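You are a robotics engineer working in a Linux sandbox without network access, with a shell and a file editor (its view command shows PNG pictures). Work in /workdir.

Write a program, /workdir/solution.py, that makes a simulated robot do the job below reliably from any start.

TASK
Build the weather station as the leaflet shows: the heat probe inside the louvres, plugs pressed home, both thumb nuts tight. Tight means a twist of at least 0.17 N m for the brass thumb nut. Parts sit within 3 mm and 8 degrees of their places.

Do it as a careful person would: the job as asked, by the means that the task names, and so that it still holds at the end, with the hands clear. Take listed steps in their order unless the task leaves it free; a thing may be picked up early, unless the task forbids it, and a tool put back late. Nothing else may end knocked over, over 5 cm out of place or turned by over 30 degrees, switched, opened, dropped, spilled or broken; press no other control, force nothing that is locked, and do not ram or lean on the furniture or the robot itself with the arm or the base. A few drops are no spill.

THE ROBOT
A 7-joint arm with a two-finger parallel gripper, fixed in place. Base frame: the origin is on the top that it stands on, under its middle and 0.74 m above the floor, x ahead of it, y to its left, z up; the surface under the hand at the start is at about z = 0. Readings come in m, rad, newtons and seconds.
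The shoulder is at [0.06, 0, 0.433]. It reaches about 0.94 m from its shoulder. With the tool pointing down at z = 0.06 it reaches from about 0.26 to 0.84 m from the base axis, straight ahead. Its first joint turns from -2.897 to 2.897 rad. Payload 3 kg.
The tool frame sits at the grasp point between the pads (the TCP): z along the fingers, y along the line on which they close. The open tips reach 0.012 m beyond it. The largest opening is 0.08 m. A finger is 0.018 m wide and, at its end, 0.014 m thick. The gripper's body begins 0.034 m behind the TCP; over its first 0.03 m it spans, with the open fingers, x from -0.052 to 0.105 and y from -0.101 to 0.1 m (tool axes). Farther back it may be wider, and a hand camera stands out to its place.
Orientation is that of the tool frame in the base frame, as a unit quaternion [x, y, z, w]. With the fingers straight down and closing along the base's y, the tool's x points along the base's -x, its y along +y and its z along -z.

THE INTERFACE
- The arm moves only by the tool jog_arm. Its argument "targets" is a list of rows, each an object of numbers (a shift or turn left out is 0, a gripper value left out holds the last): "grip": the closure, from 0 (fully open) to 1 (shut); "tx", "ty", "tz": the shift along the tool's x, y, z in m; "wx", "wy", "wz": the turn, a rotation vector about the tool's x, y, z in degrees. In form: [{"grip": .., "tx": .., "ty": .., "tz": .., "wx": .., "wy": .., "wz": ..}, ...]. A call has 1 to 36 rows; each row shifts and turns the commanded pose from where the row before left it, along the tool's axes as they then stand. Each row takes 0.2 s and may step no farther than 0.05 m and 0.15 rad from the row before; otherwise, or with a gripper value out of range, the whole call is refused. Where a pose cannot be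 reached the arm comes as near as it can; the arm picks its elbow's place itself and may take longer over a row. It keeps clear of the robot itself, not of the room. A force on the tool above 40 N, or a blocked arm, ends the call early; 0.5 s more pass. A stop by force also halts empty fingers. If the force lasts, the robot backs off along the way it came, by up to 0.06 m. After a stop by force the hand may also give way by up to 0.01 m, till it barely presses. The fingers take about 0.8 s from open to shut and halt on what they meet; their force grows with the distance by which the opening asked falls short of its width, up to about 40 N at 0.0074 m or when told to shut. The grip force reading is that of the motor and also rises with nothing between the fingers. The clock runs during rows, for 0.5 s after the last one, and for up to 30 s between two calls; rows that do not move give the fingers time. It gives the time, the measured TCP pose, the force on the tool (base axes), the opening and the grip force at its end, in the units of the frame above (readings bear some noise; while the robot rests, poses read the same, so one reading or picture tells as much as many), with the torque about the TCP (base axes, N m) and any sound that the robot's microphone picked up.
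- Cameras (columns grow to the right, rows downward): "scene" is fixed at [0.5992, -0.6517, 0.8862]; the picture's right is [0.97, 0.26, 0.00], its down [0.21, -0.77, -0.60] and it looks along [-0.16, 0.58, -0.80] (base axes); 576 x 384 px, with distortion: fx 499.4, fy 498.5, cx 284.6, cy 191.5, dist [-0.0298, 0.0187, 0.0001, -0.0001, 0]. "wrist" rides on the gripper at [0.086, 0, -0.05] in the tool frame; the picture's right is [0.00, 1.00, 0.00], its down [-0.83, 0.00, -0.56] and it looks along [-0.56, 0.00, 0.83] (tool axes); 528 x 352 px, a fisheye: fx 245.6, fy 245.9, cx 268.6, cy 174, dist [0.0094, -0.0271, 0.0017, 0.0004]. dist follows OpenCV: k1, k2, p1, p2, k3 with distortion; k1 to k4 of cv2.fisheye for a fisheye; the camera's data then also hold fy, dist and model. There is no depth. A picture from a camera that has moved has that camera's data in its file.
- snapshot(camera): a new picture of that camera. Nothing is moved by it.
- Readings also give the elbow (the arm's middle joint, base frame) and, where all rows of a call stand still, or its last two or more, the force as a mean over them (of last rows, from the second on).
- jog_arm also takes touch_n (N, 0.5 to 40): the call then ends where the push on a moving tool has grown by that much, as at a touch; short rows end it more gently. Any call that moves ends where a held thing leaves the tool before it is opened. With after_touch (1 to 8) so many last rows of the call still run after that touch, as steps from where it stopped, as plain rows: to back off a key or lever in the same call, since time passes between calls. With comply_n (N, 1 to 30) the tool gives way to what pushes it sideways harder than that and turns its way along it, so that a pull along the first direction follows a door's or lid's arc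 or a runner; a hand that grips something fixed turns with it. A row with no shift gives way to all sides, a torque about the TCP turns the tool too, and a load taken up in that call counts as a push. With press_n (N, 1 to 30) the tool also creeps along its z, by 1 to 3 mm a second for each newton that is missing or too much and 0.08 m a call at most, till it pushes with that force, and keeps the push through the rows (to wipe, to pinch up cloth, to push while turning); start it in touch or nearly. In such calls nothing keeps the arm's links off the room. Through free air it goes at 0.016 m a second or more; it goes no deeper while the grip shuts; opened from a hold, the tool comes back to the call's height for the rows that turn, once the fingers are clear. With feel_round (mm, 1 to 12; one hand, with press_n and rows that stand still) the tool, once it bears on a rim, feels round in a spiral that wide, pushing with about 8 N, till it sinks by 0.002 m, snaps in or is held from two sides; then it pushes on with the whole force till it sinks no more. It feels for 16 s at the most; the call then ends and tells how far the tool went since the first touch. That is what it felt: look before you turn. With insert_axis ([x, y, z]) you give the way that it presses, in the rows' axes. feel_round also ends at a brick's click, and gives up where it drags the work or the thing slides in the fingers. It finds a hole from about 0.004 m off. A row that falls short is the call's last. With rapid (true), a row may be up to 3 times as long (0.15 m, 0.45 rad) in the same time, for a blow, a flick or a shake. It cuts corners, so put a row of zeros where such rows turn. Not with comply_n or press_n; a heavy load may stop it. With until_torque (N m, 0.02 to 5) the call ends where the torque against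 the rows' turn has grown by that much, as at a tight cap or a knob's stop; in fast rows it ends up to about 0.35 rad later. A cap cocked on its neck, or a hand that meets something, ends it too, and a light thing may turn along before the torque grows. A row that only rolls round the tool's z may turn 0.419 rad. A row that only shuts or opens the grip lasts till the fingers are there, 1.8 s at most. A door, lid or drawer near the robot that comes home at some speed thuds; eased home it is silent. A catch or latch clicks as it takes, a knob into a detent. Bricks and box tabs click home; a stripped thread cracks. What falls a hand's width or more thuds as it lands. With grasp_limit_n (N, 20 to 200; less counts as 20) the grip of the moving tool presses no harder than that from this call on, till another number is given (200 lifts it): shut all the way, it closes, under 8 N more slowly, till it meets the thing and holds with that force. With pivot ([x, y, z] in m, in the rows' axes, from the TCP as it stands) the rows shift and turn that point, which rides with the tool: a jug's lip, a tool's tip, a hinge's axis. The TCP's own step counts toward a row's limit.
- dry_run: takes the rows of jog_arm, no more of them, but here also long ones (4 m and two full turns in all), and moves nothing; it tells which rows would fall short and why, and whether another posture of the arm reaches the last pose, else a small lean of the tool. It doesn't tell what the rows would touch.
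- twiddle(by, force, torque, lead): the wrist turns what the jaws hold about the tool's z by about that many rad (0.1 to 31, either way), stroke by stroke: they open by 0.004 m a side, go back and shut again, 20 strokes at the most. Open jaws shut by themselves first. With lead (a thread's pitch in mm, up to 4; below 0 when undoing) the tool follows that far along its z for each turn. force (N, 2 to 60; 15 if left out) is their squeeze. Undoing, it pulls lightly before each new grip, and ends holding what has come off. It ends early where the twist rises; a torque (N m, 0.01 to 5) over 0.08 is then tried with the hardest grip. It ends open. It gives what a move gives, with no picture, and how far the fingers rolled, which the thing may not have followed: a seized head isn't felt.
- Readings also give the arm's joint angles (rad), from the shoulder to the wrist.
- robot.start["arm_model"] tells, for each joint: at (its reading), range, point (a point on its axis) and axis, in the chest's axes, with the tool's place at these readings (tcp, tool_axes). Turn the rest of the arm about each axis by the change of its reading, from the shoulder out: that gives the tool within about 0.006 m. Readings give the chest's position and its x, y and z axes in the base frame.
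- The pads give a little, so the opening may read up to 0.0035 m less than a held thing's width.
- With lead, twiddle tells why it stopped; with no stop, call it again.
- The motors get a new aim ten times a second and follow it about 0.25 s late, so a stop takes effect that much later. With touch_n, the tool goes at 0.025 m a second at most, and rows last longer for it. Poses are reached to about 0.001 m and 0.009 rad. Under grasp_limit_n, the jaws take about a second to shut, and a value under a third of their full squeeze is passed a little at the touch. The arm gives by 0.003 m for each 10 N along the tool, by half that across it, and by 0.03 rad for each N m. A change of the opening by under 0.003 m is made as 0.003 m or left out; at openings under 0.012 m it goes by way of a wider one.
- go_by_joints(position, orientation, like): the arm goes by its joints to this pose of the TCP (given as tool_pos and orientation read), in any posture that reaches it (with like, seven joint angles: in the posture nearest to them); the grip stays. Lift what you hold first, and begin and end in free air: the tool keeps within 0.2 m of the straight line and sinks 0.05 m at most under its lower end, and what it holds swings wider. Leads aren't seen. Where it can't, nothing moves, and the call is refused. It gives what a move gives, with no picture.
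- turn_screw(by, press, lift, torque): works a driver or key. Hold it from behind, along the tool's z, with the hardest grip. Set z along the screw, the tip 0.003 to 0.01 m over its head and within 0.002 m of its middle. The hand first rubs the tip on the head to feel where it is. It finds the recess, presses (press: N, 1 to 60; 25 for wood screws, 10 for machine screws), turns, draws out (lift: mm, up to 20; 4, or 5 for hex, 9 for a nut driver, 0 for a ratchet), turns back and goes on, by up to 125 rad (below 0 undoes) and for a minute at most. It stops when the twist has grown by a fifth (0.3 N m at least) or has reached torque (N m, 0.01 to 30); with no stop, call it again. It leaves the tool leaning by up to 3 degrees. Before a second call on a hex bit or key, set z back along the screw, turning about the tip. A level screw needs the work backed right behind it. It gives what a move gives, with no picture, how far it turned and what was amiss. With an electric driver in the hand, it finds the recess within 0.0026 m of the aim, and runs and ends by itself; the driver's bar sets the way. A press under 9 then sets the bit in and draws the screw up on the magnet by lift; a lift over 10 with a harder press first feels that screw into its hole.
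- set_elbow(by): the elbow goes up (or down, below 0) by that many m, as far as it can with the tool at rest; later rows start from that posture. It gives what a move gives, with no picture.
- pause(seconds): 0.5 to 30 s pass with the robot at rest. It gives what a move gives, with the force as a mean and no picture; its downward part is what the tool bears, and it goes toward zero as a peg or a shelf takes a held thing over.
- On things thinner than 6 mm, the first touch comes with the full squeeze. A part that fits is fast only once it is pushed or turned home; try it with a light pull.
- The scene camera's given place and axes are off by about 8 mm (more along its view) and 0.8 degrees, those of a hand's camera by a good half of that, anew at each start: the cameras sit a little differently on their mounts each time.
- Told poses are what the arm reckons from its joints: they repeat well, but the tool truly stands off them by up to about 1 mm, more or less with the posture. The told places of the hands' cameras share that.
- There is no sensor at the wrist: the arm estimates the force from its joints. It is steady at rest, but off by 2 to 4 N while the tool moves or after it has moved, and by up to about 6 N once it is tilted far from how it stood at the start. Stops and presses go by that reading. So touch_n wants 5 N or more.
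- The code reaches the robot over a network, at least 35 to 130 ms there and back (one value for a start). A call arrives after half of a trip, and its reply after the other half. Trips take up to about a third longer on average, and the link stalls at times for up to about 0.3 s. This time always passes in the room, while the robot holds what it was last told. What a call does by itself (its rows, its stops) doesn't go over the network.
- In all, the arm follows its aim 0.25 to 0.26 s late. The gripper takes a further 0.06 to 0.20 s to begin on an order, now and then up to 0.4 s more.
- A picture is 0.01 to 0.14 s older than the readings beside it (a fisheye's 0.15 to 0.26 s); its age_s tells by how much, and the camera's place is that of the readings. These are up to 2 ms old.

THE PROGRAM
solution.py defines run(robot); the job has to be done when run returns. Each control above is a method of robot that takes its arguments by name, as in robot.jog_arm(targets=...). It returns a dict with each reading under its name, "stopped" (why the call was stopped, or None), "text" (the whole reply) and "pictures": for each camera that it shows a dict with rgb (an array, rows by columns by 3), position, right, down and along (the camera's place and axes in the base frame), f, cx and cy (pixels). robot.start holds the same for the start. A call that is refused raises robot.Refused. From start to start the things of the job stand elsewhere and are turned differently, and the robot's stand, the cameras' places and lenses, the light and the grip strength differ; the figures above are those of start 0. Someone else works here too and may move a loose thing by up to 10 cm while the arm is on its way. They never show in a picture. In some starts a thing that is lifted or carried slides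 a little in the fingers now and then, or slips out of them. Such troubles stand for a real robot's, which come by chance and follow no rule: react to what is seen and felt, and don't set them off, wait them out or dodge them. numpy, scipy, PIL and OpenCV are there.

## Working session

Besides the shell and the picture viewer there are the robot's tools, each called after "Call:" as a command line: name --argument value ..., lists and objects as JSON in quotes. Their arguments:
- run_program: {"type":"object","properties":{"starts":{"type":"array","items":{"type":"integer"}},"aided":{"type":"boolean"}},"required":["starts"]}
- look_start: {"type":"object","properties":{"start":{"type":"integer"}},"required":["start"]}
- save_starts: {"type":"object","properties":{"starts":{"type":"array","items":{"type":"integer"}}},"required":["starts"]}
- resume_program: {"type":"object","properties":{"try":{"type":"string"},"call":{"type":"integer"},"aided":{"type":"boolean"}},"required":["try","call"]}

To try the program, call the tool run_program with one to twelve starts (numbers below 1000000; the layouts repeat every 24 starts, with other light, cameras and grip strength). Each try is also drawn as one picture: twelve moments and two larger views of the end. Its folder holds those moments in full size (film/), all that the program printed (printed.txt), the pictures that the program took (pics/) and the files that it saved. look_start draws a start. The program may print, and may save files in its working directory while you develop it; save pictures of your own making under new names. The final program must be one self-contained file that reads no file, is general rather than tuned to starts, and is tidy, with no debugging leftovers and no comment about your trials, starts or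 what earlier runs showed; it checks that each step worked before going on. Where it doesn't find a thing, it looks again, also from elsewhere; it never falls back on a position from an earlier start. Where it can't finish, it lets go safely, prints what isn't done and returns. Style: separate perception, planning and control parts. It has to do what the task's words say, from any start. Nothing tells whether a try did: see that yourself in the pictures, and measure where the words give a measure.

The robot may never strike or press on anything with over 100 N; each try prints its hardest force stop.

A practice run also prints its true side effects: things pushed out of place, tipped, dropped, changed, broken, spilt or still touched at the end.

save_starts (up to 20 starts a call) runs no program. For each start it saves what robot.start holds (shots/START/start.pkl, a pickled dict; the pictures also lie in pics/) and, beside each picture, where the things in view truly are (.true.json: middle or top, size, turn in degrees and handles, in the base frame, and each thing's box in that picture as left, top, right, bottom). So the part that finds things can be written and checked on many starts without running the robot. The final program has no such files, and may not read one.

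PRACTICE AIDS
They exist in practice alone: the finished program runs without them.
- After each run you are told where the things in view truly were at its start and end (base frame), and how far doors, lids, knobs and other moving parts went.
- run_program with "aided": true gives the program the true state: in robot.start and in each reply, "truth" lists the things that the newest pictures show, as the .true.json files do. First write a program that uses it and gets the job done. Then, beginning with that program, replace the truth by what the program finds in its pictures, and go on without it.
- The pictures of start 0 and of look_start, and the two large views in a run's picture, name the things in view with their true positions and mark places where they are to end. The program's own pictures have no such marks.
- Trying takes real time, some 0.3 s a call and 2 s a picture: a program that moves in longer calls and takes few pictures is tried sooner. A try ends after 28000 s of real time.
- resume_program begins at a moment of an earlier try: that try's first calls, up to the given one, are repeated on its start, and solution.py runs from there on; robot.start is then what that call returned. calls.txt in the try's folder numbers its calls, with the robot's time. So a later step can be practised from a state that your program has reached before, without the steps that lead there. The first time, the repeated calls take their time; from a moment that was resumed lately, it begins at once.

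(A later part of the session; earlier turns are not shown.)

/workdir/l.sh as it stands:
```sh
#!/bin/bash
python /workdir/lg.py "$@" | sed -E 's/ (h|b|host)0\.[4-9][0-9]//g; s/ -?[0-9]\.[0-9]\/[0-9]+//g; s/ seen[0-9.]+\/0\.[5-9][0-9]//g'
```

```bash
cd /workdir && cat src/s5_control.py; sed -n 1,330p src/s6_job.py
```

```text
# ======================================================================================
# Control
# ======================================================================================

WIDEST = 80 * MM
GIVE = 0.2 * MM
TOUCH, SEATING_PUSH, PLUG_PUSH, NUT_PUSH = 7.0, 8.0, 31.0, 8.0
TIGHT, TWIST_LIMITS, TWIST_NOISE = 0.17, (0.3, 0.42), 0.1
NUT_GAP, NUT_SWEEP = 33 * MM, 84 * DEG


def row_of(step):
    values = np.r_[step[:3, 3], rotvec_of(step) / DEG].round(6)
    return {name: float(value) for name, value in zip(("tx", "ty", "tz", "wx", "wy", "wz"), values) if value}


def closure_of(gap):
    return float(np.clip(1 - gap / WIDEST, 0, 1))


def is_tight(twists):
    """Whether a nut has taken the twist that counts as tight, and has taken it again in two more strokes."""
    return len(twists) >= 3 and min(twists[-3], max(twists[-2:])) > TIGHT


class Arm:
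    """Moves the robot.  It keeps the latest readings, the pose last asked for and, in the tool's frame, what is held."""

    def __init__(self, robot):
        self.robot, self.reading, self.held, self.snaps = robot, robot.start, None, 0
        self.aim = self.tool
        self.kinematics = Kinematics(robot.start)
        self.camera = Camera(robot.start["pictures"]["wrist"], self.tool)

    @property
    def tool(self):
        return placed(turn(Rotation.from_quat(self.reading["orientation"]).as_rotvec()), self.reading["tool_pos"])

    @property
    def joints(self):
        return np.array(self.reading["joint angles"])

    @property
    def gap(self):
        return self.reading["finger_gap"]

    @property
    def force(self):
        return np.array(self.reading.get("mean force", self.reading["ft_force"]))

    def snapshot(self):
        return self.robot.snapshot(camera="wrist")["pictures"]["wrist"]

    def straighten(self):
        """Raises the elbow when it has drifted to one side, which it does over many moves."""
        if abs(self.joints[2]) > 0.8:
            log("elbow", self.joints, self.reading.get("elbow")); before = self.tool  #DEV
            with suppress(self.robot.Refused):
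                self.reading = self.robot.set_elbow(by=0.2)
            log("elbow", self.joints, self.reading.get("elbow"), mmdeg(before, self.tool))  #DEV

    def jog(self, steps, still=0, opening=None, opening_row=0, **options):
        """Takes the aim through these poses, one to a row, and tells whether all rows ran."""
        rows = [row_of(inverse(a) @ b) for a, b in zip([self.aim] + steps, steps)] + [{} for _ in range(still)]
        if opening is not None:
            rows[opening_row]["grip"] = closure_of(opening)
        self.aim = steps[-1] if steps else self.aim
        return self.send(rows, **options)

    def send(self, rows, **options):
        """Runs the rows, listens for snaps and notices when the load is lost.  Tells whether all rows ran."""
        for first in range(0, len(rows), 36):
            try:
                self.reading = self.robot.jog_arm(targets=rows[first:first + 36], **options)
            except self.robot.Refused as refusal:
                raise Setback(f"a move was refused ({refusal})") from refusal
            stopped = self.reading["stopped"]
            self.snaps += any(line.startswith("heard") and "snap" in line for line in self.reading["text"].splitlines())
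            if stopped and "changed by" not in stopped and "it sank" not in stopped and "torque" not in stopped: log("stopped", stopped[:75])  #DEV
            if stopped and "left the tool" in stopped:
                self.reading = self.robot.pause(seconds=1)
            if self.held and self.gap < 2.5 * MM:
                self.held = None
                raise Setback("it slipped out of the fingers")
            if stopped:
                self.aim = self.tool
                return False
        return True

    def travel(self, poses, pace=1.0, opening=None):
        """Goes through free air and makes up for what the arm falls short.

        It pauses at the first and the last corner so as not to cut them, and the gap changes after the first.
        """
        for _ in range(3):
            self.aim = self.tool
            first, rest = (even_steps(leg, pace * 45 * MM, pace * 0.14)
                           for leg in ([self.aim, poses[0]], poses[:1] + poses[:-1] + poses[-2:]))
            if not self.jog(first + rest, 2, opening, len(first) + 1):
                raise Setback("a move was stopped")
            poses, pace, miss = poses[-1:], 0.3, norm(self.tool[:3, 3] - poses[-1][:3, 3])
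            if miss > 25 * MM:
                raise Setback("the arm fell short")
            if miss < 2 * MM and (opening is None or abs(self.gap - opening) < 3 * MM):
                break

    def glide(self, pose, step=5 * MM):
        """Goes straight and slowly to a pose close by."""
        self.aim = self.tool
        if not self.jog(even_steps([self.aim, pose], step, 0.05), 1):
            raise Setback("a move was stopped")

    def settle(self, pose):
        """Brings the tool exactly to a pose that it has almost reached."""
        for _ in range(3):
            if norm(self.tool[:3, 3] - pose[:3, 3]) < 0.3 * MM and angle_between(self.tool, pose) < 0.3 * DEG:
                break
            self.glide(pose)

    def sink_to(self, pose):
        """Comes down on the pose in stages, so that the joints' slack is taken up and made good on the way."""
        for height in (6, 2, 0):
            self.glide(shift(Z * height * MM) @ pose)

    def creep(self, pose, step=3 * MM, touch=TOUCH):
        """Goes slowly toward the pose, and tells whether it got there without touching anything."""
        self.aim = self.tool
        return self.jog(even_steps([self.aim, pose], step, 0.05), 2, touch_n=touch)

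    def feel_for_hole(self, force):
        """Slides the held part round on the rim that it bears on, and presses it down with this force where it sinks."""
        self.jog([], 8, press_n=force, feel_round=4, insert_axis=[float(value) for value in -self.tool[2, :3]])
        self.aim = self.tool

    def push(self, limit, floor):
        """Presses down by small steps until a snap, until this force or down to this height, and eases off again."""
        snaps = self.snaps
        for _ in range(30):
            if self.snaps > snaps or self.force[2] > limit or self.tool[2, 3] < floor:
                break
            self.jog([shift(-Z * 1.1 * MM) @ self.aim], 2)
            log("  s", f"{(self.tool[2, 3] - floor) / MM - 5:.1f}/{self.force[2]:.0f}")  #DEV
        for _ in range(2):
            if self.force[2] > 4:
                self.jog([shift(Z * GIVE * self.force[2]) @ self.aim], 2)

    def set_gap(self, gap):
        self.jog([], 1, gap)

    def let_go(self, gap):
        self.held = None
        for _ in range(3):
            self.set_gap(gap)
            if self.gap > gap - 2 * MM:
                return
        raise Setback("the fingers did not open")

    def wind_back(self, start):
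        """Takes the open fingers back to where a stroke starts; they rise first, as a stroke leaves them low."""
        self.travel([placed(self.tool, start[:3, 3] + Z * MM), start])

    def spin_nut(self, strokes):
        """Runs a free nut down by up to three quick strokes, bearing down on it so that the station stays put."""
        angles = np.array([0.28, 0.28, 0.28, 0.15, 0.01]) * NUT_SWEEP
        rows = [row for gap, sense in ((0, 1), (NUT_GAP, -1))
                for row in [{"grip": closure_of(gap)}] + [row_of(turn(Z * sense * angle)) for angle in angles]]
        self.send(rows * strokes, press_n=NUT_PUSH)
        if self.gap < NUT_GAP - 2 * MM:
            self.let_go(NUT_GAP)

    def twist_nut(self, limit):
        """Grips a nut, turns it slowly for one stroke or up to this twist, and opens.  Gives the twist that it took."""
        self.set_gap(0)
        gripped = self.gap > NUT_GAP / 2
        if gripped:
            self.send([{}] + [row_of(turn(Z * NUT_SWEEP / 12))] * 12, until_torque=limit, press_n=NUT_PUSH)
        limited, loaded = "torque" in (self.reading["stopped"] or ""), self.reading["moment"][2]
        self.let_go(NUT_GAP)
        if not gripped:
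            raise Setback("the fingers missed the nut")
        log("  st", f"{loaded - self.reading['moment'][2]:.2f}@{split_turn(self.tool)[0] / DEG:.0f}" + "!" * limited)  #DEV
        return limit - TWIST_NOISE if limited else loaded - self.reading["moment"][2]


# ======================================================================================
# The job
# ======================================================================================

SEARCH_ORDER = (ROOF, LOUVRE, CELL, PROBE, CROSS_ARM, SOLAR, LOGGER, VANE, NUT, CUP_WHEEL, AERIAL, SNIFFER, RADIO)
SURVEY_SPOTS = ((-0.24, 0.085), (0, 0.075), (0.25, 0.1), (0.23, -0.185), (0.03, -0.205), (-0.18, -0.165))
ALL_RESTS = ("upright", "stable", "leaning", "propped")
# For each try at a hole: the push (N), a turn (degrees) and a shift (mm).
ENTRY_TRIES = ((12, 0, 0, 0), (15, 0, 0, 0), (18, 1, 1, 0.6), (18, -1, -1, 0.6), (18, 0, 0, -1.2))


class Bench:
    """What is known of the work place.  The base may slide, so the built parts' poses are kept in its frame."""

    def __init__(self, mat):
        self.mat, self.base, self.loose, self.built = mat, Thing(BASE, mat.pose @ BASE_ON_MAT), [], {}

    def built_parts(self):
        return [Thing(seat.kind, self.base.pose @ pose) for seat, pose in self.built.items()]

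    def station(self):
        """The base and all that is built on it, as one thing."""
        parts = [Thing(BASE, np.eye(4))] + [Thing(seat.kind, pose) for seat, pose in self.built.items()]
        return Thing(Kind("station", joined(parts)), self.base.pose)

    def around_station(self):
        return [Thing(HOLDERS, self.mat.pose)] + self.loose

    def things(self, *but):
        things = self.built_parts() + [self.base] + self.around_station()
        return [thing for thing in things if thing not in but and thing.kind not in but]

    def furniture(self):
        return [Thing(kind, self.mat.pose) for kind in (LEAFLET, BIN, SHIRT)] + [Thing(STAND, np.eye(4))]

    def room(self, *but):
        return Room(self.mat, self.furniture() + self.things(*but))

    def host_of(self, seat):
        return next(thing for thing in self.things() if thing.kind is seat.host)

    def goals_of(self, seat):
        """The poses in which a part sits as the leaflet shows.  The cell pack's print allows only one."""
        twins = seat.kind.twins[:1] if seat.kind is CELL else seat.kind.twins
        return [seat.pose_on(self.host_of(seat).pose) @ twin for twin in twins]

    def parkings_for(self, part):
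        return [seat for seat in PARKINGS if seat.kind is part.kind and not overlap(part.at(self.goals_of(seat)[0]), self.loose)]

    def add(self, seat, goal):
        if seat.host is HOLDERS:
            self.loose.append(Thing(seat.kind, goal))
        else:
            self.built[seat] = inverse(self.base.pose) @ min(self.goals_of(seat), key=lambda pose: angle_between(pose, goal))

    def at_turn_of(self, seat):
        """The bench as it will be when the steps before this seat's are done."""
        bench, step = Bench(self.mat), SEATS.index(seat)
        bench.base, bench.loose = self.base, [part for part in self.loose if part.kind in [seat.kind for seat in SEATS[step:]]]
        for earlier in SEATS[:step]:
            bench.add(earlier, bench.goals_of(earlier)[0])
        return bench

    def missing(self):
        known = [thing.kind for thing in self.things()]
        return [kind for kind in SEARCH_ORDER for _ in range(sum(seat.kind is kind for seat in SEATS) - known.count(kind))]


class Scout:
    """Takes the hand safely about the bench, and looks at things to keep the knowledge of the bench up to date."""

    def __init__(self, arm):
        self.arm, self.camera, self.kinematics, self.bench = arm, arm.camera, arm.kinematics, None

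    def picture(self):
        return Picture(self.camera, self.arm.snapshot(), self.arm.gap, self.bench and self.bench.mat, self.arm.held)

    def go(self, tool, opening=None):
        """Moves through free air to the pose, if there is a way."""
        arm, room = self.arm, self.bench.room()
        arm.straighten()
        gaps = arm.gap, arm.gap if opening is None else opening
        route = plan_route(arm.tool, tool, arm.joints, gaps, arm.held, room, self.kinematics)
        if not route and self.kinematics.is_cramped(arm.joints):
            escape = plan_escape(arm.tool, arm.joints, arm.gap, arm.held, room, self.kinematics)
            log("escape", bool(escape), arm.joints)  #DEV
            if escape:
                arm.travel(escape, 0.65)
                route = plan_route(arm.tool, tool, arm.joints, gaps, arm.held, room, self.kinematics)
        if route:
            arm.travel(route, 0.4 if len(route) == 2 else 0.65 if arm.held else 1, opening)
        return bool(route)

    def back_out(self, distance=45 * MM):
        """Draws the hand away from what it has been at."""
        arm = self.arm
        way = plan_way_out(arm.tool, arm.gap, arm.held, self.bench.room())
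        if way[2] < 0.999: log("way out", way)  #DEV
        arm.travel([shift(way * distance) @ arm.tool], 0.2)

    def get_clear(self):
        for _ in range(4):
            if self.bench.room().clearance(self.arm.tool, self.arm.gap, self.arm.held) < 10 * MM:
                self.back_out(35 * MM)

    def look(self, target, *views):
        """Pictures of the target from about these sides (swing, dip, distance), as far as they can be taken."""
        pictures = []
        for view in views:
            tools = plan_views(self.camera, target, *view, self.bench.room(), self.kinematics)
            if any(map(self.go, itertools.islice(tools, 6))):
                pictures.append(self.picture())
        return pictures

    def approach(self, tool, way, opening=None):
        """Comes near a pose from this way, and gives the pictures taken en route; none if there is no way in."""
        arm, room = self.arm, self.bench.room()
        views = [shift(way * (75 + more) * MM) @ tool @ shift(-60 * MM, side * MM, 0)
                 for more in (0, 30, 60) for side in (30, -30)]
        views = [view for view in views if room.clearance(view, opening or arm.gap, arm.held) > 12 * MM]
        pictures = [self.picture()] if any(self.go(view, opening) for view in views[:3]) else []
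        if any(self.go(shift(way * back * MM) @ tool, opening) for back in (45, 30)):
            return pictures + [self.picture()]
        return []

    def find_bench(self):
        """Looks down from high up, first at what seems to be the mat and then further around, until the base shows."""
        arm, kinematics, pictures = self.arm, self.kinematics, [self.picture()]
        for bearing in (None, None, None, 0, 0.7, None, 0, -0.7, None):
            mat = find_mat(pictures)
            if mat and bearing is None:
                self.bench = Bench(mat)
                swing = wrap(heading_of(mat.pose) + np.pi / 2 - kinematics.bearing(mat.centre)) / DEG
                pictures += self.look(mat.centre, (swing, 75, 0.42))
            elif bearing is not None:
                over = shift(kinematics.shoulder * [1, 1, 0]) @ turn(Z * bearing) @ shift(0.42, 0, 0.38) @ DOWN
                arm.travel([placed(arm.tool, np.r_[arm.tool[:2, 3], 0.38]), over], 0.6)
                pictures.append(self.picture())
            mat = find_mat(pictures)
            base = mat and find_base(mat, [pictures[-1].renewed(mat)])
            log("base", base and likeness(base, [pictures[-1].renewed(mat)]), base and mmdeg(Bench(mat).base, base))  #DEV
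            if base:
                middle = apply(base.pose @ inverse(BASE_ON_MAT), 0 * X)
                return Bench(mat.at(shift(middle * [1, 1, 0]) @ turn(Z * heading_of(base.pose))))
        raise Setback("the base was not found")

    def tour(self):
        return [picture for spot in SURVEY_SPOTS
                for picture in self.look(apply(self.bench.mat.pose, np.r_[spot, 0]), (0, 80, 0.28))]

    def survey(self):
        """Finds the bench, calibrates the camera on the base and finds the parts."""
        self.bench = bench = self.find_bench()
        pictures = self.look(bench.base.centre, (0, 75, 0.27)) + self.tour()
        pictures += self.look(bench.base.centre - 0.03 * Z, (-70, 56, 0.24), (20, 50, 0.24), (100, 70, 0.24), (170, 56, 0.24))
        base = calibrate(self.camera, bench.base, pictures)
        if not base:
            raise Setback("the base was not seen well enough")
        log("calib", len(pictures), mmdeg(self.camera.told_mount, self.camera.mount), mmdeg(bench.base, base))  #DEV
        bench.base = base.at(shift(base.pose[:3, 3]) @ turn(Z * heading_of(base.pose)))
        bench.mat = bench.mat.at(bench.base.pose @ inverse(BASE_ON_MAT))
        pictures = [picture.renewed(bench.mat) for picture in pictures]
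        balance_colours(pictures[0])
        self.take_stock(pictures)

    def ballot(self, pictures, frame, half_size, **heights):
        ballot = Ballot(pictures, frame, half_size, **heights)
        for thing in self.bench.things() + self.bench.furniture():
            ballot.strike_out(thing)
        return ballot

    def take_stock(self, pictures):
        """Finds all loose parts anew in pictures of the whole bench, and looks closer for those that are unclear."""
        bench, hints = self.bench, {}
        bench.loose = []
        ballot = self.ballot(pictures, bench.mat.pose @ shift(0, -0.07, 0), (0.48, 0.37))
        for least in (SURE, BELIEVABLE):
            for kind in bench.missing():
                score, thing = find(kind, ballot, bench.things())
                if score < 0.72: log("find", least, kind.name, score, thing and vs_truth(thing))  #DEV
                hints[kind] = thing or bench.base
                if score > least:
                    bench.loose.append(thing)
                    ballot.strike_out(thing)
        for kind in bench.missing():
            self.hunt(kind, hints[kind].centre)

    def search(self, kind, place, distance, reach):
        """The merit and the best match of a part that lies in any way within this reach of a place, also on things."""
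        bench = self.bench
        pictures = self.look(place, (-50, 62, distance), (5, 90, distance), (60, 62, distance))
        frame, floors, finds = placed(bench.mat.pose, place * [1, 1, 0]), [0], [(0, None)]
        screen = [part for part in bench.built_parts() if part.kind in (LOUVRE, ROOF)]
        if screen and norm((screen[-1].centre - place)[:2]) < reach:
            floors.append(screen[-1].pose[2, 3] + 15 * MM - MAT_TOP)
        for floor in floors if pictures else ():
            ballot = self.ballot(pictures, frame, [reach + kind.shape.radius] * 2, lifts=4, floor=floor)
            finds.append(find(kind, ballot, bench.things(), ALL_RESTS))
        best = max(finds, key=lambda entry: entry[0]); log("search", kind.name, place, distance, best[0], best[1] and best[1].centre, best[1] and vs_truth(best[1])); show("search", best[1], pictures, bench.things(), Thing(kind, shift(place)))  #DEV
        return max(finds, key=lambda entry: entry[0])

    def hunt(self, kind, place):
        """Looks for a missing part around this place and then all over the table, and looks closely at each likely find."""
        spots = apply(self.bench.mat.pose, [(x, y, 0) for x in (-0.4, -0.14, 0.12, 0.38) for y in (-0.36, -0.11, 0.14)])
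        spots, finds, inspected = spots[spots[:, 0] > 0.2], [(BELIEVABLE, None)], []
        for spot in [place * [1, 1, 0]] + sorted(spots, key=lambda spot: norm(spot - place)):
            score, thing = self.search(kind, spot, 0.26, 0.17)
            if score > BELIEVABLE or (score > 0.3 and all(norm(thing.centre - other) > 15 * MM for other in inspected)):
                inspected.append(thing.centre)
                finds.append(self.search(kind, thing.centre, 0.13 + kind.shape.radius, 0.04))
                if finds[-1][0] > np.clip(2 * BELIEVABLE + 0.08 - score, BELIEVABLE, SURE):
                    break
        thing = max(finds, key=lambda entry: entry[0])[1]
        if thing:
            self.bench.loose.append(thing)

    def inspect_panel(self, panel):
        """Looks under a lying solar panel from low angles, since its face hides the post from above."""
        pictures = self.look(panel.centre, (-80, 42, 0.18), (0, 42, 0.18), (80, 42, 0.18))
        score, seen = refine(panel, pictures, self.bench.things(panel)) if pictures else (0, None)
        log("panel", score, seen and mmdeg(panel, seen))  #DEV
        if score > BELIEVABLE:
            panel.pose = seen.pose

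    def track_station(self, pictures, roam=0):
        seen = pictures and follow_station(self.bench.station(), pictures, self.bench.around_station(), roam)
        if seen:
            self.bench.base = self.bench.base.at(seen.pose)
        return bool(seen)

    def find_station(self):
        """Looks at the station from a distance, in case it has been moved."""
        pictures = self.look(self.bench.base.centre, (0, 85, 0.3), (-50, 60, 0.27), (50, 60, 0.27))
        if not any(self.track_station(pictures, roam) for roam in (8, 25, 60)):
            raise Setback("the station was not found")

    def locate_seat(self, seat, goal, pictures):
        """Corrects a goal pose by close pictures of the station and of the part that bears the seat."""
        bench = self.bench
        on_host = inverse(bench.host_of(seat).pose) @ goal
        if seat.host is not HOLDERS and not (self.track_station(pictures) or self.track_station(pictures, 6)):
            raise Setback("the station is not where it was")
        host = bench.host_of(seat)
        if seat.host is not BASE:
            host = measure_host(host, pictures, bench.things(seat.host))
            log("host", likeness(host, pictures, bench.things(seat.host))[0], mmdeg(bench.host_of(seat), host))  #DEV
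        show("host", Thing(seat.kind, host.pose @ on_host), pictures, bench.things(seat.host), host)  #DEV
        return host.pose @ Thing(seat.kind, seat.pose_on(np.eye(4))).twin_near(on_host)

    def locate_held(self, pictures):
        """Corrects the held part's pose in the hand, and tells whether it showed there."""
        score, held = measure_held(self.arm.held, pictures, self.arm.gap)
        if score > 0.25:
            self.arm.held = held
        return score > 0.25

    def locate_nut(self, seat, views):
        """The nut that was put on last, as seen from these tool poses, or None.  The station is found anew without it."""
        bench, pictures = self.bench, [self.picture() for view in views if self.go(view, NUT_GAP)]
        if not pictures:
            raise Setback("there is no way to the nut")
        for roam in (0, 8):
            if roam:
                pictures += self.look(bench.built_parts()[-1].centre, (-45, 55, 0.18), (45, 55, 0.18))
            known = bench.built.pop(seat)
            self.track_station(pictures, roam)
            nut = measure_nut(Thing(NUT, seat.pose_on(bench.base.pose)), pictures, bench.things())
            bench.built[seat] = inverse(bench.base.pose) @ nut.pose if nut else known
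            if nut:
                return nut
        return None

    def is_seated(self, seat, pictures):
        """Whether a part that was let go shows in its seat; in doubt it is looked at from the sides."""
        bench = self.bench
        for views in ((), ((-45, 50, 0.19), (45, 50, 0.19))):
            pictures = pictures + self.look(bench.built_parts()[-1].centre, *views)
            self.track_station(pictures)
            part, others = bench.built_parts()[-1], bench.built_parts()[:-1] + [bench.base]
            seen = fit(part, pictures, doubt(0.7, 0.7) if views else doubt(0.4, 0.4), others, (3, 2))
            score = likeness(seen, pictures, others)[0]
            log("after", score, mmdeg(part, seen), vs_truth(part)); show("after", seen, pictures, others)  #DEV
            if score > (0.33 if views else 0.45) and norm(seen.centre - part.centre) < 3 * MM:
                return True
        return False


class Builder:
    """Carries out the leaflet's steps, checks each one and tries again after setbacks."""

    def __init__(self, robot):
        self.arm = Arm(robot)
        self.scout, self.kinematics = Scout(self.arm), self.arm.kinematics
        self.tried_grips, self.done = [], []

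    @property
    def bench(self):
        return self.scout.bench

    def insist(self, step, *arguments, attempts=18):
        """Runs a step until it ends without a setback."""
        for attempt in range(attempts):
            try:
                if attempt and self.bench:
                    self.recover(attempt)
                return step(*arguments)
            except Setback as setback:
                log("SETBACK", setback)  #DEV
                if attempt == attempts - 1:
                    raise setback

    def recover(self, setbacks):
        """Gets the hand clear; when setbacks pile up, it also checks that things are where they are thought to be."""
        self.scout.get_clear()
        if setbacks % 2 == 0 and (self.bench.loose or self.bench.built):
            self.scout.find_station()
            if setbacks % 6 == 0 and not self.arm.held:
                self.scout.take_stock(self.scout.tour())

    def bring_near(self, seat):
        """Moves a far part to a handy spot if the station will stand in the arm's way by the time of its step."""
        later = self.bench.at_turn_of(seat)
        for part in later.loose:
            if part.kind is seat.kind and self.kinematics.distance(part.centre) > 0.65:
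                if sum(take.cost < 3.5 for take in plan_takes(part, later.room(part), self.kinematics)) < 8:
                    self.take(plan_tumbles(plan_takes(part, self.bench.room(part), self.kinematics)))
        if self.arm.held:
            self.set_down()
```

```bash
cd /workdir && sed -n 331,610p src/s6_job.py
```

```text
    def fetch(self, seat):
        """Takes a part for the seat.  If none lies so that it can be put there, it or a neighbour is laid out anew first."""
        bench, kinematics = self.bench, self.kinematics
        if all(part.kind is not seat.kind for part in bench.loose):
            self.scout.hunt(seat.kind, self.arm.tool[:3, 3])
        parts = [part for part in bench.loose if part.kind is seat.kind]
        if not parts:
            raise Setback("it was not found")
        if seat.kind is SOLAR and tilt_of(parts[0].pose) > 8 * DEG:
            self.scout.inspect_panel(parts[0])
        options = []
        for part in sorted(parts, key=lambda part: abs(kinematics.distance(part.centre) - 0.45)):
            if any(take.cost < 2.2 for take in options):
                break
            part.pose, room = part.levelled().pose, bench.room(part)
            takes = plan_takes(part, room, kinematics)
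            options += plan_transfers(takes, seat, bench.goals_of(seat), room, kinematics)
            if min((take.cost for take in options), default=np.inf) > 4.5:
                detours = plan_tumbles(takes or plan_takes(part, room, kinematics, rough=True))
                for parking in bench.parkings_for(part):
                    detours += plan_transfers(takes, parking, bench.goals_of(parking)[::3], room, kinematics)
                extra = 0.7 * len(self.tried_grips) + least_transfer_cost(seat, bench.goals_of(seat), room, kinematics)
                options += [replace(take, cost=take.cost + extra) for take in detours]
        for neighbour in sorted(bench.loose, key=lambda other: norm(other.centre - parts[0].centre))[1:4]:
            if not options and plan_takes(parts[0], bench.room(parts[0], neighbour), kinematics, rough=True):
                options = plan_tumbles(plan_takes(neighbour, bench.room(neighbour), kinematics))
        log("plan", len(options))  #DEV
        bound_for = self.take(options).seat
        if bound_for is not seat:
            if bound_for:
                self.put(bound_for)
            else:
                self.set_down()
            raise Setback("it lay awkwardly")

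    def take(self, takes):
        """Takes a part in the best of these ways that is unlike those tried before."""
        def cost(take):
            return take.cost + sum(norm(take.tool[:3, 3] - tool[:3, 3]) < 3 * MM and angle_between(take.tool, tool) < 0.45
                                   for tool in self.tried_grips)

        arm, scout, bench, pictures = self.arm, self.scout, self.bench, []
        for _ in range(min(len(takes), 6)):
            take = min(takes, key=cost)
            pictures = scout.approach(take.tool, -take.tool[:3, 2], take.opening)
            if pictures:
                break
            self.tried_grips.append(take.tool)
        if not pictures:
            raise Setback("there is no way to it")
        log("take", describe(take))  #DEV
        part = take.part
        self.confirm(part, pictures)
        if bench.room(part).crowding(take.tool, take.opening, -take.tool[:3, 2], -MM) == np.inf:
            raise Setback("there is no room for the hand")
        self.tried_grips.append(take.tool)
        if not (arm.creep(take.tool @ shift(0, 0, -28 * MM), 5 * MM) and arm.creep(take.tool)):
            if norm(arm.tool[:3, 3] - take.tool[:3, 3]) > 3 * MM:
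                raise Setback("the hand touched something")
            arm.glide(shift(Z * MM) @ arm.tool)
        self.confirm(part, pictures + [scout.picture()])
        arm.settle(placed(arm.aim, np.r_[take.tool[:2, 3], max(take.tool[2, 3], arm.tool[2, 3] - 0.5 * MM)]))
        held = centred(part.at(inverse(arm.tool) @ part.pose), take.grasp)
        arm.set_gap(0)
        log("shut", arm.gap / MM)  #DEV
        if not (3 * MM if take.grasp.rough else take.grasp.width - 4 * MM) < arm.gap < take.grasp.width + 2 * MM:
            arm.let_go(take.opening)
            raise Setback("the grip missed")
        bench.loose.remove(part)
        arm.held = held
        lifted = shift(Z * 15 * MM) @ arm.tool
        arm.travel([lifted, shift(20 * MM * plan_way_out(lifted, arm.gap, held, bench.room())) @ lifted], 0.15)
        if not (take.grasp.rough or scout.locate_held([scout.picture()])):
            self.set_down()
            raise Setback("it lay wrongly in the fingers")
        return take

    def confirm(self, part, pictures):
        """Corrects a loose part's pose by close pictures.  It is a setback if that upsets the plan."""
        others = self.bench.things(part)
        score, seen = refine(part, pictures, others)
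        log("seen", score, likeness(seen, pictures[-1:], others)[0], mmdeg(part, seen), vs_truth(seen)); show("AB", seen, pictures, others)  #DEV
        if score < 0.45 or likeness(seen, pictures[-1:], others)[0] < 0.2:
            self.bench.loose.remove(part)
            self.scout.get_clear()
            self.scout.hunt(part.kind, part.centre)
            raise Setback("it was not where it had been")
        before, part.pose = part.pose, seen.twin_near(part.pose)
        if part.kind is CELL:
            part.pose = read_print(part, pictures).pose
        if angle_between(before, part.pose) > 15 * DEG or norm(part.centre - part.at(before).centre) > 10 * MM:
            raise Setback("it lay otherwise than it had seemed")

    def set_down(self):
        """Lays the held part on a free spot, and looks how it has come to lie."""
        arm, scout, gap = self.arm, self.scout, self.arm.gap + RELEASE
        tool = next((tool for tool in plan_set_downs(arm.held, gap, self.bench.room(), self.kinematics)
                     if scout.go(shift(Z * 35 * MM) @ tool)), None)
        if tool is None:
            raise Setback("there is no place to lay it")
        arm.creep(tool)
        part = arm.held.at(arm.tool @ arm.held.pose)
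        log("set down", tilt_of(part.pose) / DEG, height_over_ground(part, self.bench.mat) / MM, lean_of(tool) / DEG)  #DEV
        self.bench.loose.append(part)
        arm.let_go(gap)
        scout.back_out(60 * MM)
        self.bench.loose.remove(part)
        scout.hunt(part.kind, part.centre)

    def choose_goal(self, seat, goals):
        """The goal pose that suits the present grip best.  If none does, the part is laid down to be taken anew."""
        pairs = [(goal @ inverse(self.arm.held.pose), self.arm.gap + RELEASE) for goal in goals]
        costs = seating_costs(seat, pairs, self.bench.room(), self.kinematics, -1.5 * MM)
        if costs.min() == np.inf:
            self.scout.get_clear()
            self.set_down()
            raise Setback("it could not be put in as it was held")
        return goals[costs.argmin()]

    def enter(self, seat):
        """Brings the held part into its socket or onto its rods, and gives its goal pose.

        Where it lands on the rim it feels for the hole.  If that fails, it is lifted, measured anew and moved a little.
        """
        def tool_at(height, twist=0, x=0, y=0):
            return shift(x * MM, y * MM, height) @ goal @ turn(Z * twist * DEG) @ inverse(arm.held.pose)

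        def is_in():
            pose = inverse(goal) @ arm.tool @ arm.held.pose
            log("poke", pose[:3, 3] / MM, tilt_of(pose) / DEG)  #DEV
            in_line = norm(pose[:2, 3]) < (5 if seat.host is BASE else 7) * MM and tilt_of(pose) < 12 * DEG
            return arm.snaps > snaps or (in_line and pose[2, 3] < max(entry - 4 * MM, 3.6 * MM))

        arm, scout, entry, snaps = self.arm, self.scout, seat.entry * MM, self.arm.snaps
        goal = self.choose_goal(seat, self.bench.goals_of(seat))
        pictures = scout.approach(tool_at(entry), Z)
        if not pictures:
            self.set_down()
            raise Setback("there was no way to its place")
        scout.locate_held(pictures)
        goal = self.choose_goal(seat, [scout.locate_seat(seat, goal, pictures)])
        for force, *nudge in ENTRY_TRIES:
            arm.travel([tool_at(entry + 12 * MM)], 0.2)
            pictures.append(scout.picture())
            scout.locate_held(pictures[-1:])
            goal = self.choose_goal(seat, [scout.locate_seat(seat, goal, pictures)])
            lowest, step, pictures = -2 * MM, 1.2 * MM, []
            if seat.kind is LOUVRE:
                lowest, step = self.bench.room().shortfall(tool_at(0), arm.gap + RELEASE, entry), 4 * MM
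            arm.sink_to(tool_at(entry + 3 * MM, *nudge))
            arm.creep(tool_at(entry - (8 if entry > 20 * MM else 5) * MM, *nudge), MM)
            if not is_in() and seat.kind is not LOUVRE:
                log("feel")  #DEV
                arm.feel_for_hole(force)
                if arm.snaps == snaps:
                    picture = scout.picture()
                    scout.locate_held([picture])
                    with suppress(Setback):
                        goal = scout.locate_seat(seat, goal, [picture])
            if is_in():
                if arm.snaps == snaps:
                    arm.creep(placed(arm.tool, np.r_[arm.tool[:2, 3], tool_at(lowest)[2, 3]]), step)
                is_in()  #DEV
                return goal
            arm.glide(shift(Z * 10 * MM) @ arm.tool)
        raise Setback("it did not go in")

    def put(self, seat):
        """Puts the held part in its seat, presses it home and lets go."""
        arm, snaps = self.arm, self.arm.snaps
        goal = self.enter(seat)
        if seat.kind not in (LOUVRE, NUT) and arm.snaps == snaps:
            arm.push(PLUG_PUSH if seat.plug else SEATING_PUSH, (goal @ inverse(arm.held.pose))[2, 3] - 5 * MM)
        self.bench.add(seat, goal)
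        arm.let_go(arm.gap + RELEASE)
        self.scout.back_out()

    def press_home(self, part):
        """Presses on a plug's top with the shut fingers, for when it has slid in the grip instead of snapping in."""
        arm = self.arm
        for tool in plan_presses(part, self.bench.room(part.kind), self.kinematics)[:6]:
            if self.scout.go(shift(Z * 25 * MM) @ tool, 0):
                if not arm.creep(shift(-Z * 3 * MM) @ tool, 1.5 * MM):
                    arm.push(PLUG_PUSH, tool[2, 3] - 5 * MM)
                return self.scout.back_out()

    def mount(self, seat, snaps):
        """Gets a part into its seat.  A plug is home once the count of snaps has risen; other parts are looked at."""
        arm, scout, bench = self.arm, self.scout, self.bench
        if arm.held and arm.held.kind is not seat.kind:
            self.set_down()
        if seat not in bench.built:
            if not arm.held:
                self.fetch(seat)
            provoke(self, seat)  #DEV
            self.put(seat)
        if seat.plug and arm.snaps == snaps:
            self.press_home(bench.built_parts()[-1])
        if seat.plug and OPT.get("check"): scout.is_seated(seat, [scout.picture()])  #DEV
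        if seat.kind is NUT:
            seated = self.tighten(seat)
        else:
            seated = arm.snaps > snaps if seat.plug else scout.is_seated(seat, [scout.picture()])
        if not seated:
            bench.loose.append(Thing(seat.kind, bench.base.pose @ bench.built.pop(seat)))
            raise Setback("it did not sit right")

    def tighten(self, seat):
        """Runs a nut down its rod by strokes until it sits on the roof and takes the twist; False if it is not there."""
        def grip(heading, lift=0):
            return seat.pose_on(bench.base.pose) @ shift(Z * (FINGERTIP + 6 * MM + lift)) @ turn(Z * heading) @ DOWN

        arm, scout, bench, twists = self.arm, self.scout, self.bench, []
        sweeps = np.array([[0], [np.pi]]) + [-NUT_SWEEP / 2, NUT_SWEEP / 2]
        strains = self.kinematics.strains([grip(heading) for heading in sweeps.ravel()], bench.room())
        sweep = sweeps[strains.reshape(2, 2).max(1).argmin()]
        for _ in range(9):
            nut = scout.locate_nut(seat, [grip(heading, 25 * MM) for heading in sweep])
            height = bench.built[seat][2, 3] - seat.at[2] * MM
            if not nut or (height < 2 * MM and is_tight(twists)):
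                return bool(nut)
            strokes = min(int((height - 0.6 * MM) / THREAD_LEAD / NUT_SWEEP) // 3 * 3, 15)
            lift = np.clip(height - strokes * NUT_SWEEP * THREAD_LEAD, 0, 3 * MM) * (strokes > 0)
            start = placed(grip(sweep[1]), np.r_[nut.pose[:2, 3], grip(0, lift)[2, 3]])
            if not scout.go(shift(Z * 20 * MM) @ start, NUT_GAP):
                raise Setback("there is no way to the nut")
            arm.travel([start], 0.12)
            for number in range(strokes // 3 if strokes > 0 else 7):
                if number:
                    arm.wind_back(start)
                if strokes > 0:
                    arm.spin_nut(3)
                else:
                    twists.append(arm.twist_nut(TWIST_LIMITS[bool(twists) and twists[-1] > TIGHT]))
                if is_tight(twists):
                    break
            arm.travel([shift(Z * 25 * MM) @ arm.tool], 0.2)
        raise Setback("the nut did not get tight")

    def build(self):
        if not restore(self):  #DEV
            self.insist(self.scout.survey)
        for seat in SEATS:
            if seat in self.bench.built: continue  #DEV
            checkpoint(self, seat)  #DEV
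            self.tried_grips = []
            for late_seat in SEATS[-2:] if seat.kind is ROOF else ():
                with suppress(Setback):
                    self.insist(self.bring_near, late_seat, attempts=3)
            self.insist(self.mount, seat, self.arm.snaps)
            self.done.append(seat)

    def withdraw(self):
        """Lays down what is still held and takes the hand up and away."""
        self.scout.get_clear()
        if self.arm.held:
            self.set_down()
        self.scout.look(self.bench.base.centre, (0, 60, 0.36))


def run(robot):
    builder = Builder(robot)
    try:
        builder.build()
    except Setback as setback:
        print(f"Stopped, because {setback}.")
    if builder.bench:
        with suppress(Setback):
            builder.insist(builder.withdraw)
    undone = [seat.kind.name for seat in SEATS if seat not in builder.done]
    print("Not done: " + ", ".join(undone) + "." if undone else "The weather station is built.")
```

```bash
cd /workdir && ./l.sh 20 125 -1 16 600; echo; sed -n 1,200p runs/020_start143/log.txt | awk '/== 0/{f=1} f' | head -70 | cut -c1-220
```

```text
 calib 11 [3.8 2.2 -2.6 -0.1 -0.2 0.2] [-2.6 2.5 0.2 -0. -0. -0.2]; find(smoke sniffer 0.53) find(radio module 0.56) find(smoke sniffer 0.53) find(radio module 0.28) search(radio  0.29) search(radio  0.39) search(radio  0.23) search(radio  0.30) search(radio  0.40) search(radio  0.21) search(radio  0.34) search(radio  0.31) search(radio  0.37) search(radio  0.45) search(radio  0.37) search(radio  0.22) search(radio  0.25) search(radio  0.16)
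#109 308s == 0 smoke sniffer real 834 cpu 197: plan 37; take(c2.1 w19 l-9 p40) seen0.35/0.27 search(smoke  0.45) search(smoke  0.32) search(smoke  0.48) search(smoke  0.33) search(smoke  0.18) search(smoke  0.29) search(smoke  0.66) search(smoke  0.75) !!it was not where it had been #158
    plan 74; take(c1.3 w19 l20 p20) P(-0.2,-0.2,8.8) FEEL P(-0.5,1.8,0.8)(-0.7,1.9,1.0) ~snap
#194 512s == 1 heat probe real 1166 cpu 247: plan 384; take(c2.0 w14 l40 p40) P(0.8,0.1,5.4)(0.7,-0.0,1.3) ~snap
#229 580s == 2 logger board real 1307 cpu 263: plan 32; take(c1.5 w28 l20 p20) P(-0.1,0.4,7.7) FEEL P(1.8,-0.1,1.4) ~snap
#267 641s == 3 cell pack real 1463 cpu 272: plan 4; take(c3.1 w44 l20 p20) h0.22 P(-0.9,0.7,5.3) FEEL P(-2.6,1.5,-1.5)t3(-2.7,1.6,-1.5)t3 after0.63 
#299 721s == 4 radio module real 1661 cpu 291: search(radio  0.41) search(radio  0.31) search(radio  0.32) search(radio  0.23) search(radio  0.58) search(radio  0.78) plan 68; take(c1.6 w26 l10 p10) P(-0.2,-0.2,6.5) FEEL ~snap P(-0.1,0.3,0.7)
#361 877s == 5 screen louvre real 1912 cpu 333: plan 156; take(c1.5 w56 l0 p0) stopped stopped in row 15: the held thing left the tool; the commanded pose is now ; !!it slipped out of the fingers #376
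    plan 223; take(c1.7 w56 l1 p0) P(-0.3,-0.0,95.1)(-0.3,0.6,55.3) after0.68 
#403 960s == 6 screen louvre real 2050 cpu 353: plan 128; take(c1.5 w56 l1 p0) P(-0.1,0.3,79.8)(0.4,-0.1,35.6) after0.69 
#430 1010s == 7 screen louvre real 2124 cpu 362: plan 138; take(c1.1 w56 l-0 p0) P(-0.1,0.1,65.9)(0.1,0.2,19.8) after0.68 
#457 1058s == 8 screen louvre real 2212 cpu 370: plan 52; take(c2.0 w56 l30 p30) P(-0.1,-0.1,49.9)(-0.1,-0.3,8.2) after0.72 
#484 1104s == 9 screen louvre real 2320 cpu 377: search(screen 0.97) search(screen 1.01) plan 24; take(c4.7 w29 l20 p20) h0.33 P(-0.8,1.0,35.1)(-1.6,0.8,14.1) after0.25  after0.19  !!it did not sit right #530
    plan 392; take(c0.3 w56 l-0 p0) seen0.26/0.17 search(screen 0.90) search(screen 0.90) !!it was not where it had been #546
    b[8]0.56 plan 514; take(c0.1 w56 l2 p0) P(-0.4,-0.2,35.8)(-0.2,0.2,-0.1) after0.74 
#579 1357s == 10 screen roof real 2800 cpu 482: take(c6.2 w16 l-35 p-50) !!it lay otherwise than it had seemed #583
    !!there is no way to it #583
    b[8]0.60 !!there is no way to it #589
    plan 40; take(c1.5 w20 l19 p20) stopped stopped in row 6: the held thing left the tool; the commanded pose is now t; !!it slipped out of the fingers #600
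    search(screen 1.12) search(screen 1.12) plan 80; take(c1.4 w20 l20 p20) P(-0.0,-0.4,22.8)(0.1,-0.7,-0.8) after0.65 
#641 1547s == 11 thumb nut real 3144 cpu 575: plan 270; take(c0.8 w25 l0 p0) P(0.2,0.7,7.7)(-0.0,0.5,5.1) nut 0.75 [0.3 0.2 5.7] ; nut 0.76 [-3.2 0.4 2.3] ; nut 0.74 [-3.1 0.7 1.] ; 0.01@-39 -0.01@-39 0.01@-39 -0.01@-39 -0.01@-12! 0.16@-39 -0.11@40! nut 0.75 [-2.8 0.3 -0.6] ;
#736 1824s == 12 thumb nut real 3917 cpu 606: plan 736; take(c0.9 w25 l10 p10) P(0.1,1.0,9.7) FEEL P(-0.1,1.3,6.0)(-0.1,1.3,5.9) nut 0.73 [-0.4 0.6 6.6] ; nut 0.72 [-0.5 0.7 3.2] ; nut 0.70 [-0.3 0.6 1.1] ; -0.03@-39 0.16@-39 -0.06@28! 0.32@-39 0.32@-38 nut 0.69 [-0.4 0.5 0.6] ;
#826 2092s == 13 solar panel real 4571 cpu 629: panel 0.93 [-2.2 -1.5 -1.6 -1.9 -3.3 5.7]; plan 28; take(c12.2 w52 l5 p70) set down 68.70 4.70 0.00; search(solar  1.03) search(solar  1.04) !!it lay awkwardly #861
    panel 1.02 [-0.2 0.3 0.3 0.5 -0.2 -0.1]; plan 96; take(c4.8 w52 l42 p-30) P(-0.0,0.5,6.6)(0.2,-0.0,-0.9) !!it lay awkwardly #900
    b[8]0.60 plan 74; take(c2.5 w40 l18 p20) P(1.0,-0.7,11.5) FEEL h0. ...(719)
#942 2353s == 14 stub aerial real 5013 cpu 686: plan 476; take(c0.8 w8 l20 p20) seen0.81/0.43 seen0.85/0.48 h0.38 P(0.4,0.3,6.4)(0.3,0.5,1.5) ~snap
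#976 2419s == 15 cross arm real 5145 cpu 706: plan 22; take(c0.3 w14 l-0 p0) P(0.3,0.1,7.5)(0.7,0.6,1.4) ~snap
#1014 2476s == 16 wind vane real 5278 cpu 714: plan 314; take(c0.3 w16 l10 p10) P(-0.3,-0.6,7.2)(-0.6,-0.3,0.7) after0.62 

25 46s ===== 0 smoke sniffer real 452 cpu 137
25 46s plan 82
29 82s take cost 1.50 w 19 open 31 lean 20 pitch 20 at [0. 0. 17.]
29 82s seen 1.06 0.65 [-5. 0.9 1.4 0.4 -0.3 -0.] 
32 87s seen 1.07 0.69 [0.2 -0.1 0.7 0.1 -0.3 0.] 
36 92s shut 17.80
38 94s held [0.36 0.39 0.32] [3.3 0. 0.6 0.4 1.3 0.1]
43 112s held [0.65 0.58 0.51] [0. -0.1 -0.1 0. -0.6 0.]
43 112s base 0.63 [-2. -1.1 0.2 -0.2 0.5 0.]
45 114s held [0.62 0.54 0.48] [0. -0. -0. -0. -0.2 -0.]
45 114s base 0.66 [-0.5 -0.5 -0.6 0.3 -0.3 -0.1]
49 120s poke [-0.68 0.19 10.66] 0.06
49 120s feel
50 133s stopped stopped in row 8: the force on the tool passed its limit at 40 N (the readi
51 133s held [0.48 0.46 0.4] [-0.1 0. -0.1 0.5 -0.4 0.2]
51 133s base 0.62 [0.2 0.1 0.2 0. -0.2 0.1]
51 133s poke [-0.74 8.07 6.] 0.82
54 137s held [0.53 0.51 0.51] [-0.3 -0. -0.1 0.4 -0.6 0.1]
54 137s base 0.63 [0. -0.1 -0. -0.1 0.1 -0.1]
58 143s poke [-0.69 0.21 8.54] 0.04
58 143s feel
60 150s held [0.44 0.52 0.53] [-12.1 0.6 3.6 0.3 -15.4 -0.3]
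60 150s base 0.72 [0.2 -0.1 -0.1 0.1 -0. -0.]
60 150s poke [-17.92 -7.45 -5.36] 15.14
63 156s held [0.68 0.61 0.6] [-0. 0.2 0. -0.2 -0.3 -0.1]
63 156s base 0.72 [-0.3 0.1 -0.2 0. 0.1 -0.]
67 162s poke [1.14 -1.59 5.41] 0.29
67 162s poke [1.14 -1.59 5.41] 0.29
68 164s poke [0.98 -1.85 -2.29] 0.29
69 166s  s -2.4/3
70 167s  s -2.5/6
71 168s  s -2.6/9
72 169s  s -2.7/13
73 170s  s -2.7/16
74 171s  s -2.8/18
75 172s  s -2.8/21
76 174s  s -2.9/24
77 175s  s -3.7/25
78 176s  s -5.2/23
85 193s SETBACK it did not sit right
85 193s plan 260
89 213s take cost 0.79 w 19 open 31 lean -10 pitch -10 at [0. 0. 17.]
89 213s seen 0.39 0.28 [0.8 -1.3 -4.4 -0.1 -0. 0.] 
95 226s search smoke sniffer [0.48 0.24 0.] 0.26 0.51 [0.48 0.26 0.03] 
101 242s search smoke sniffer [0.48 0.26 0.03] 0.14 0.59 [0.48 0.26 0.03] 
101 242s SETBACK it was not where it had been
107 257s base 8 0.55 [2.5 1. 1.9 0. 0.2 -0.1]
107 257s plan 7
111 288s take cost 19.27 w 24 open 30 lean 20 pitch 111 at [-3. -0. 16.]
111 288s seen 0.56 0.46 [1.9 0.7 -2.8 0.9 -0.2 0.] 
114 293s seen 0.66 0.48 [1.1 0.1 -0.1 0.8 0.4 -0.] 
118 298s shut 23.10
121 309s set down 90.51 1.51 20.00
129 323s search smoke sniffer [0.53 0.02 0.] 0.26 0.52 [0.53 0.02 0.01] 
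135 338s search smoke sniffer [0.53 0.02 0.01] 0.14 0.50 [0.53 0.02 0.01] 
141 353s search smoke sniffer [0.65 -0.05 0.] 0.26 0.57 [0.53 0.02 0.01] 
147 368s search smoke sniffer [0.53 0.02 0.01] 0.14 0.49 [0.53 0.02 0.01] 
153 383s search smoke sniffer [0.39 -0.05 0.] 0.26 0.31 [0.38 0.11 0.04] 
159 398s search smoke sniffer [0.38 0.11 0.04] 0.14 0.17 [0.38 0.12 0.03] 
165 413s search smoke sniffer [0.65 0.2 0.] 0.26 0.42 [0.53 0.03 0.01] 
171 428s search smoke sniffer [0.39 0.2 0.] 0.26 0.57 [0.52 0.03 0.01] 
177 445s search smoke sniffer [0.52 0.03 0.01] 0.14 0.46 [0.53 0.02 0.01] 
183 459s search smoke sniffer [0.91 -0.05 0.] 0.26 0.09 [0.75 -0.18 0.02] 
188 473s search smoke sniffer [0.91 0.2 0.] 0.26 0.20 [0.8 0.31 0.03] 
194 488s search smoke sniffer [0.65 0.45 0.] 0.26 0.37 [0.8 0.31 0.02] 
200 504s search smoke sniffer [0.8 0.31 0.02] 0.14 0.01 [0.85 0.34 0.04] 
206 518s search smoke sniffer [0.39 0.45 0.] 0.26 0.31 [0.46 0.41 0.04] 
212 533s search smoke sniffer [0.46 0.41 0.04] 0.14 0.20 [0.5 0.4 0.03] 
216 545s search smoke sniffer [0.91 0.45 0.] 0.26 0.19 [0.87 0.28 0.03] 
216 545s SETBACK it lay awkwardly
```

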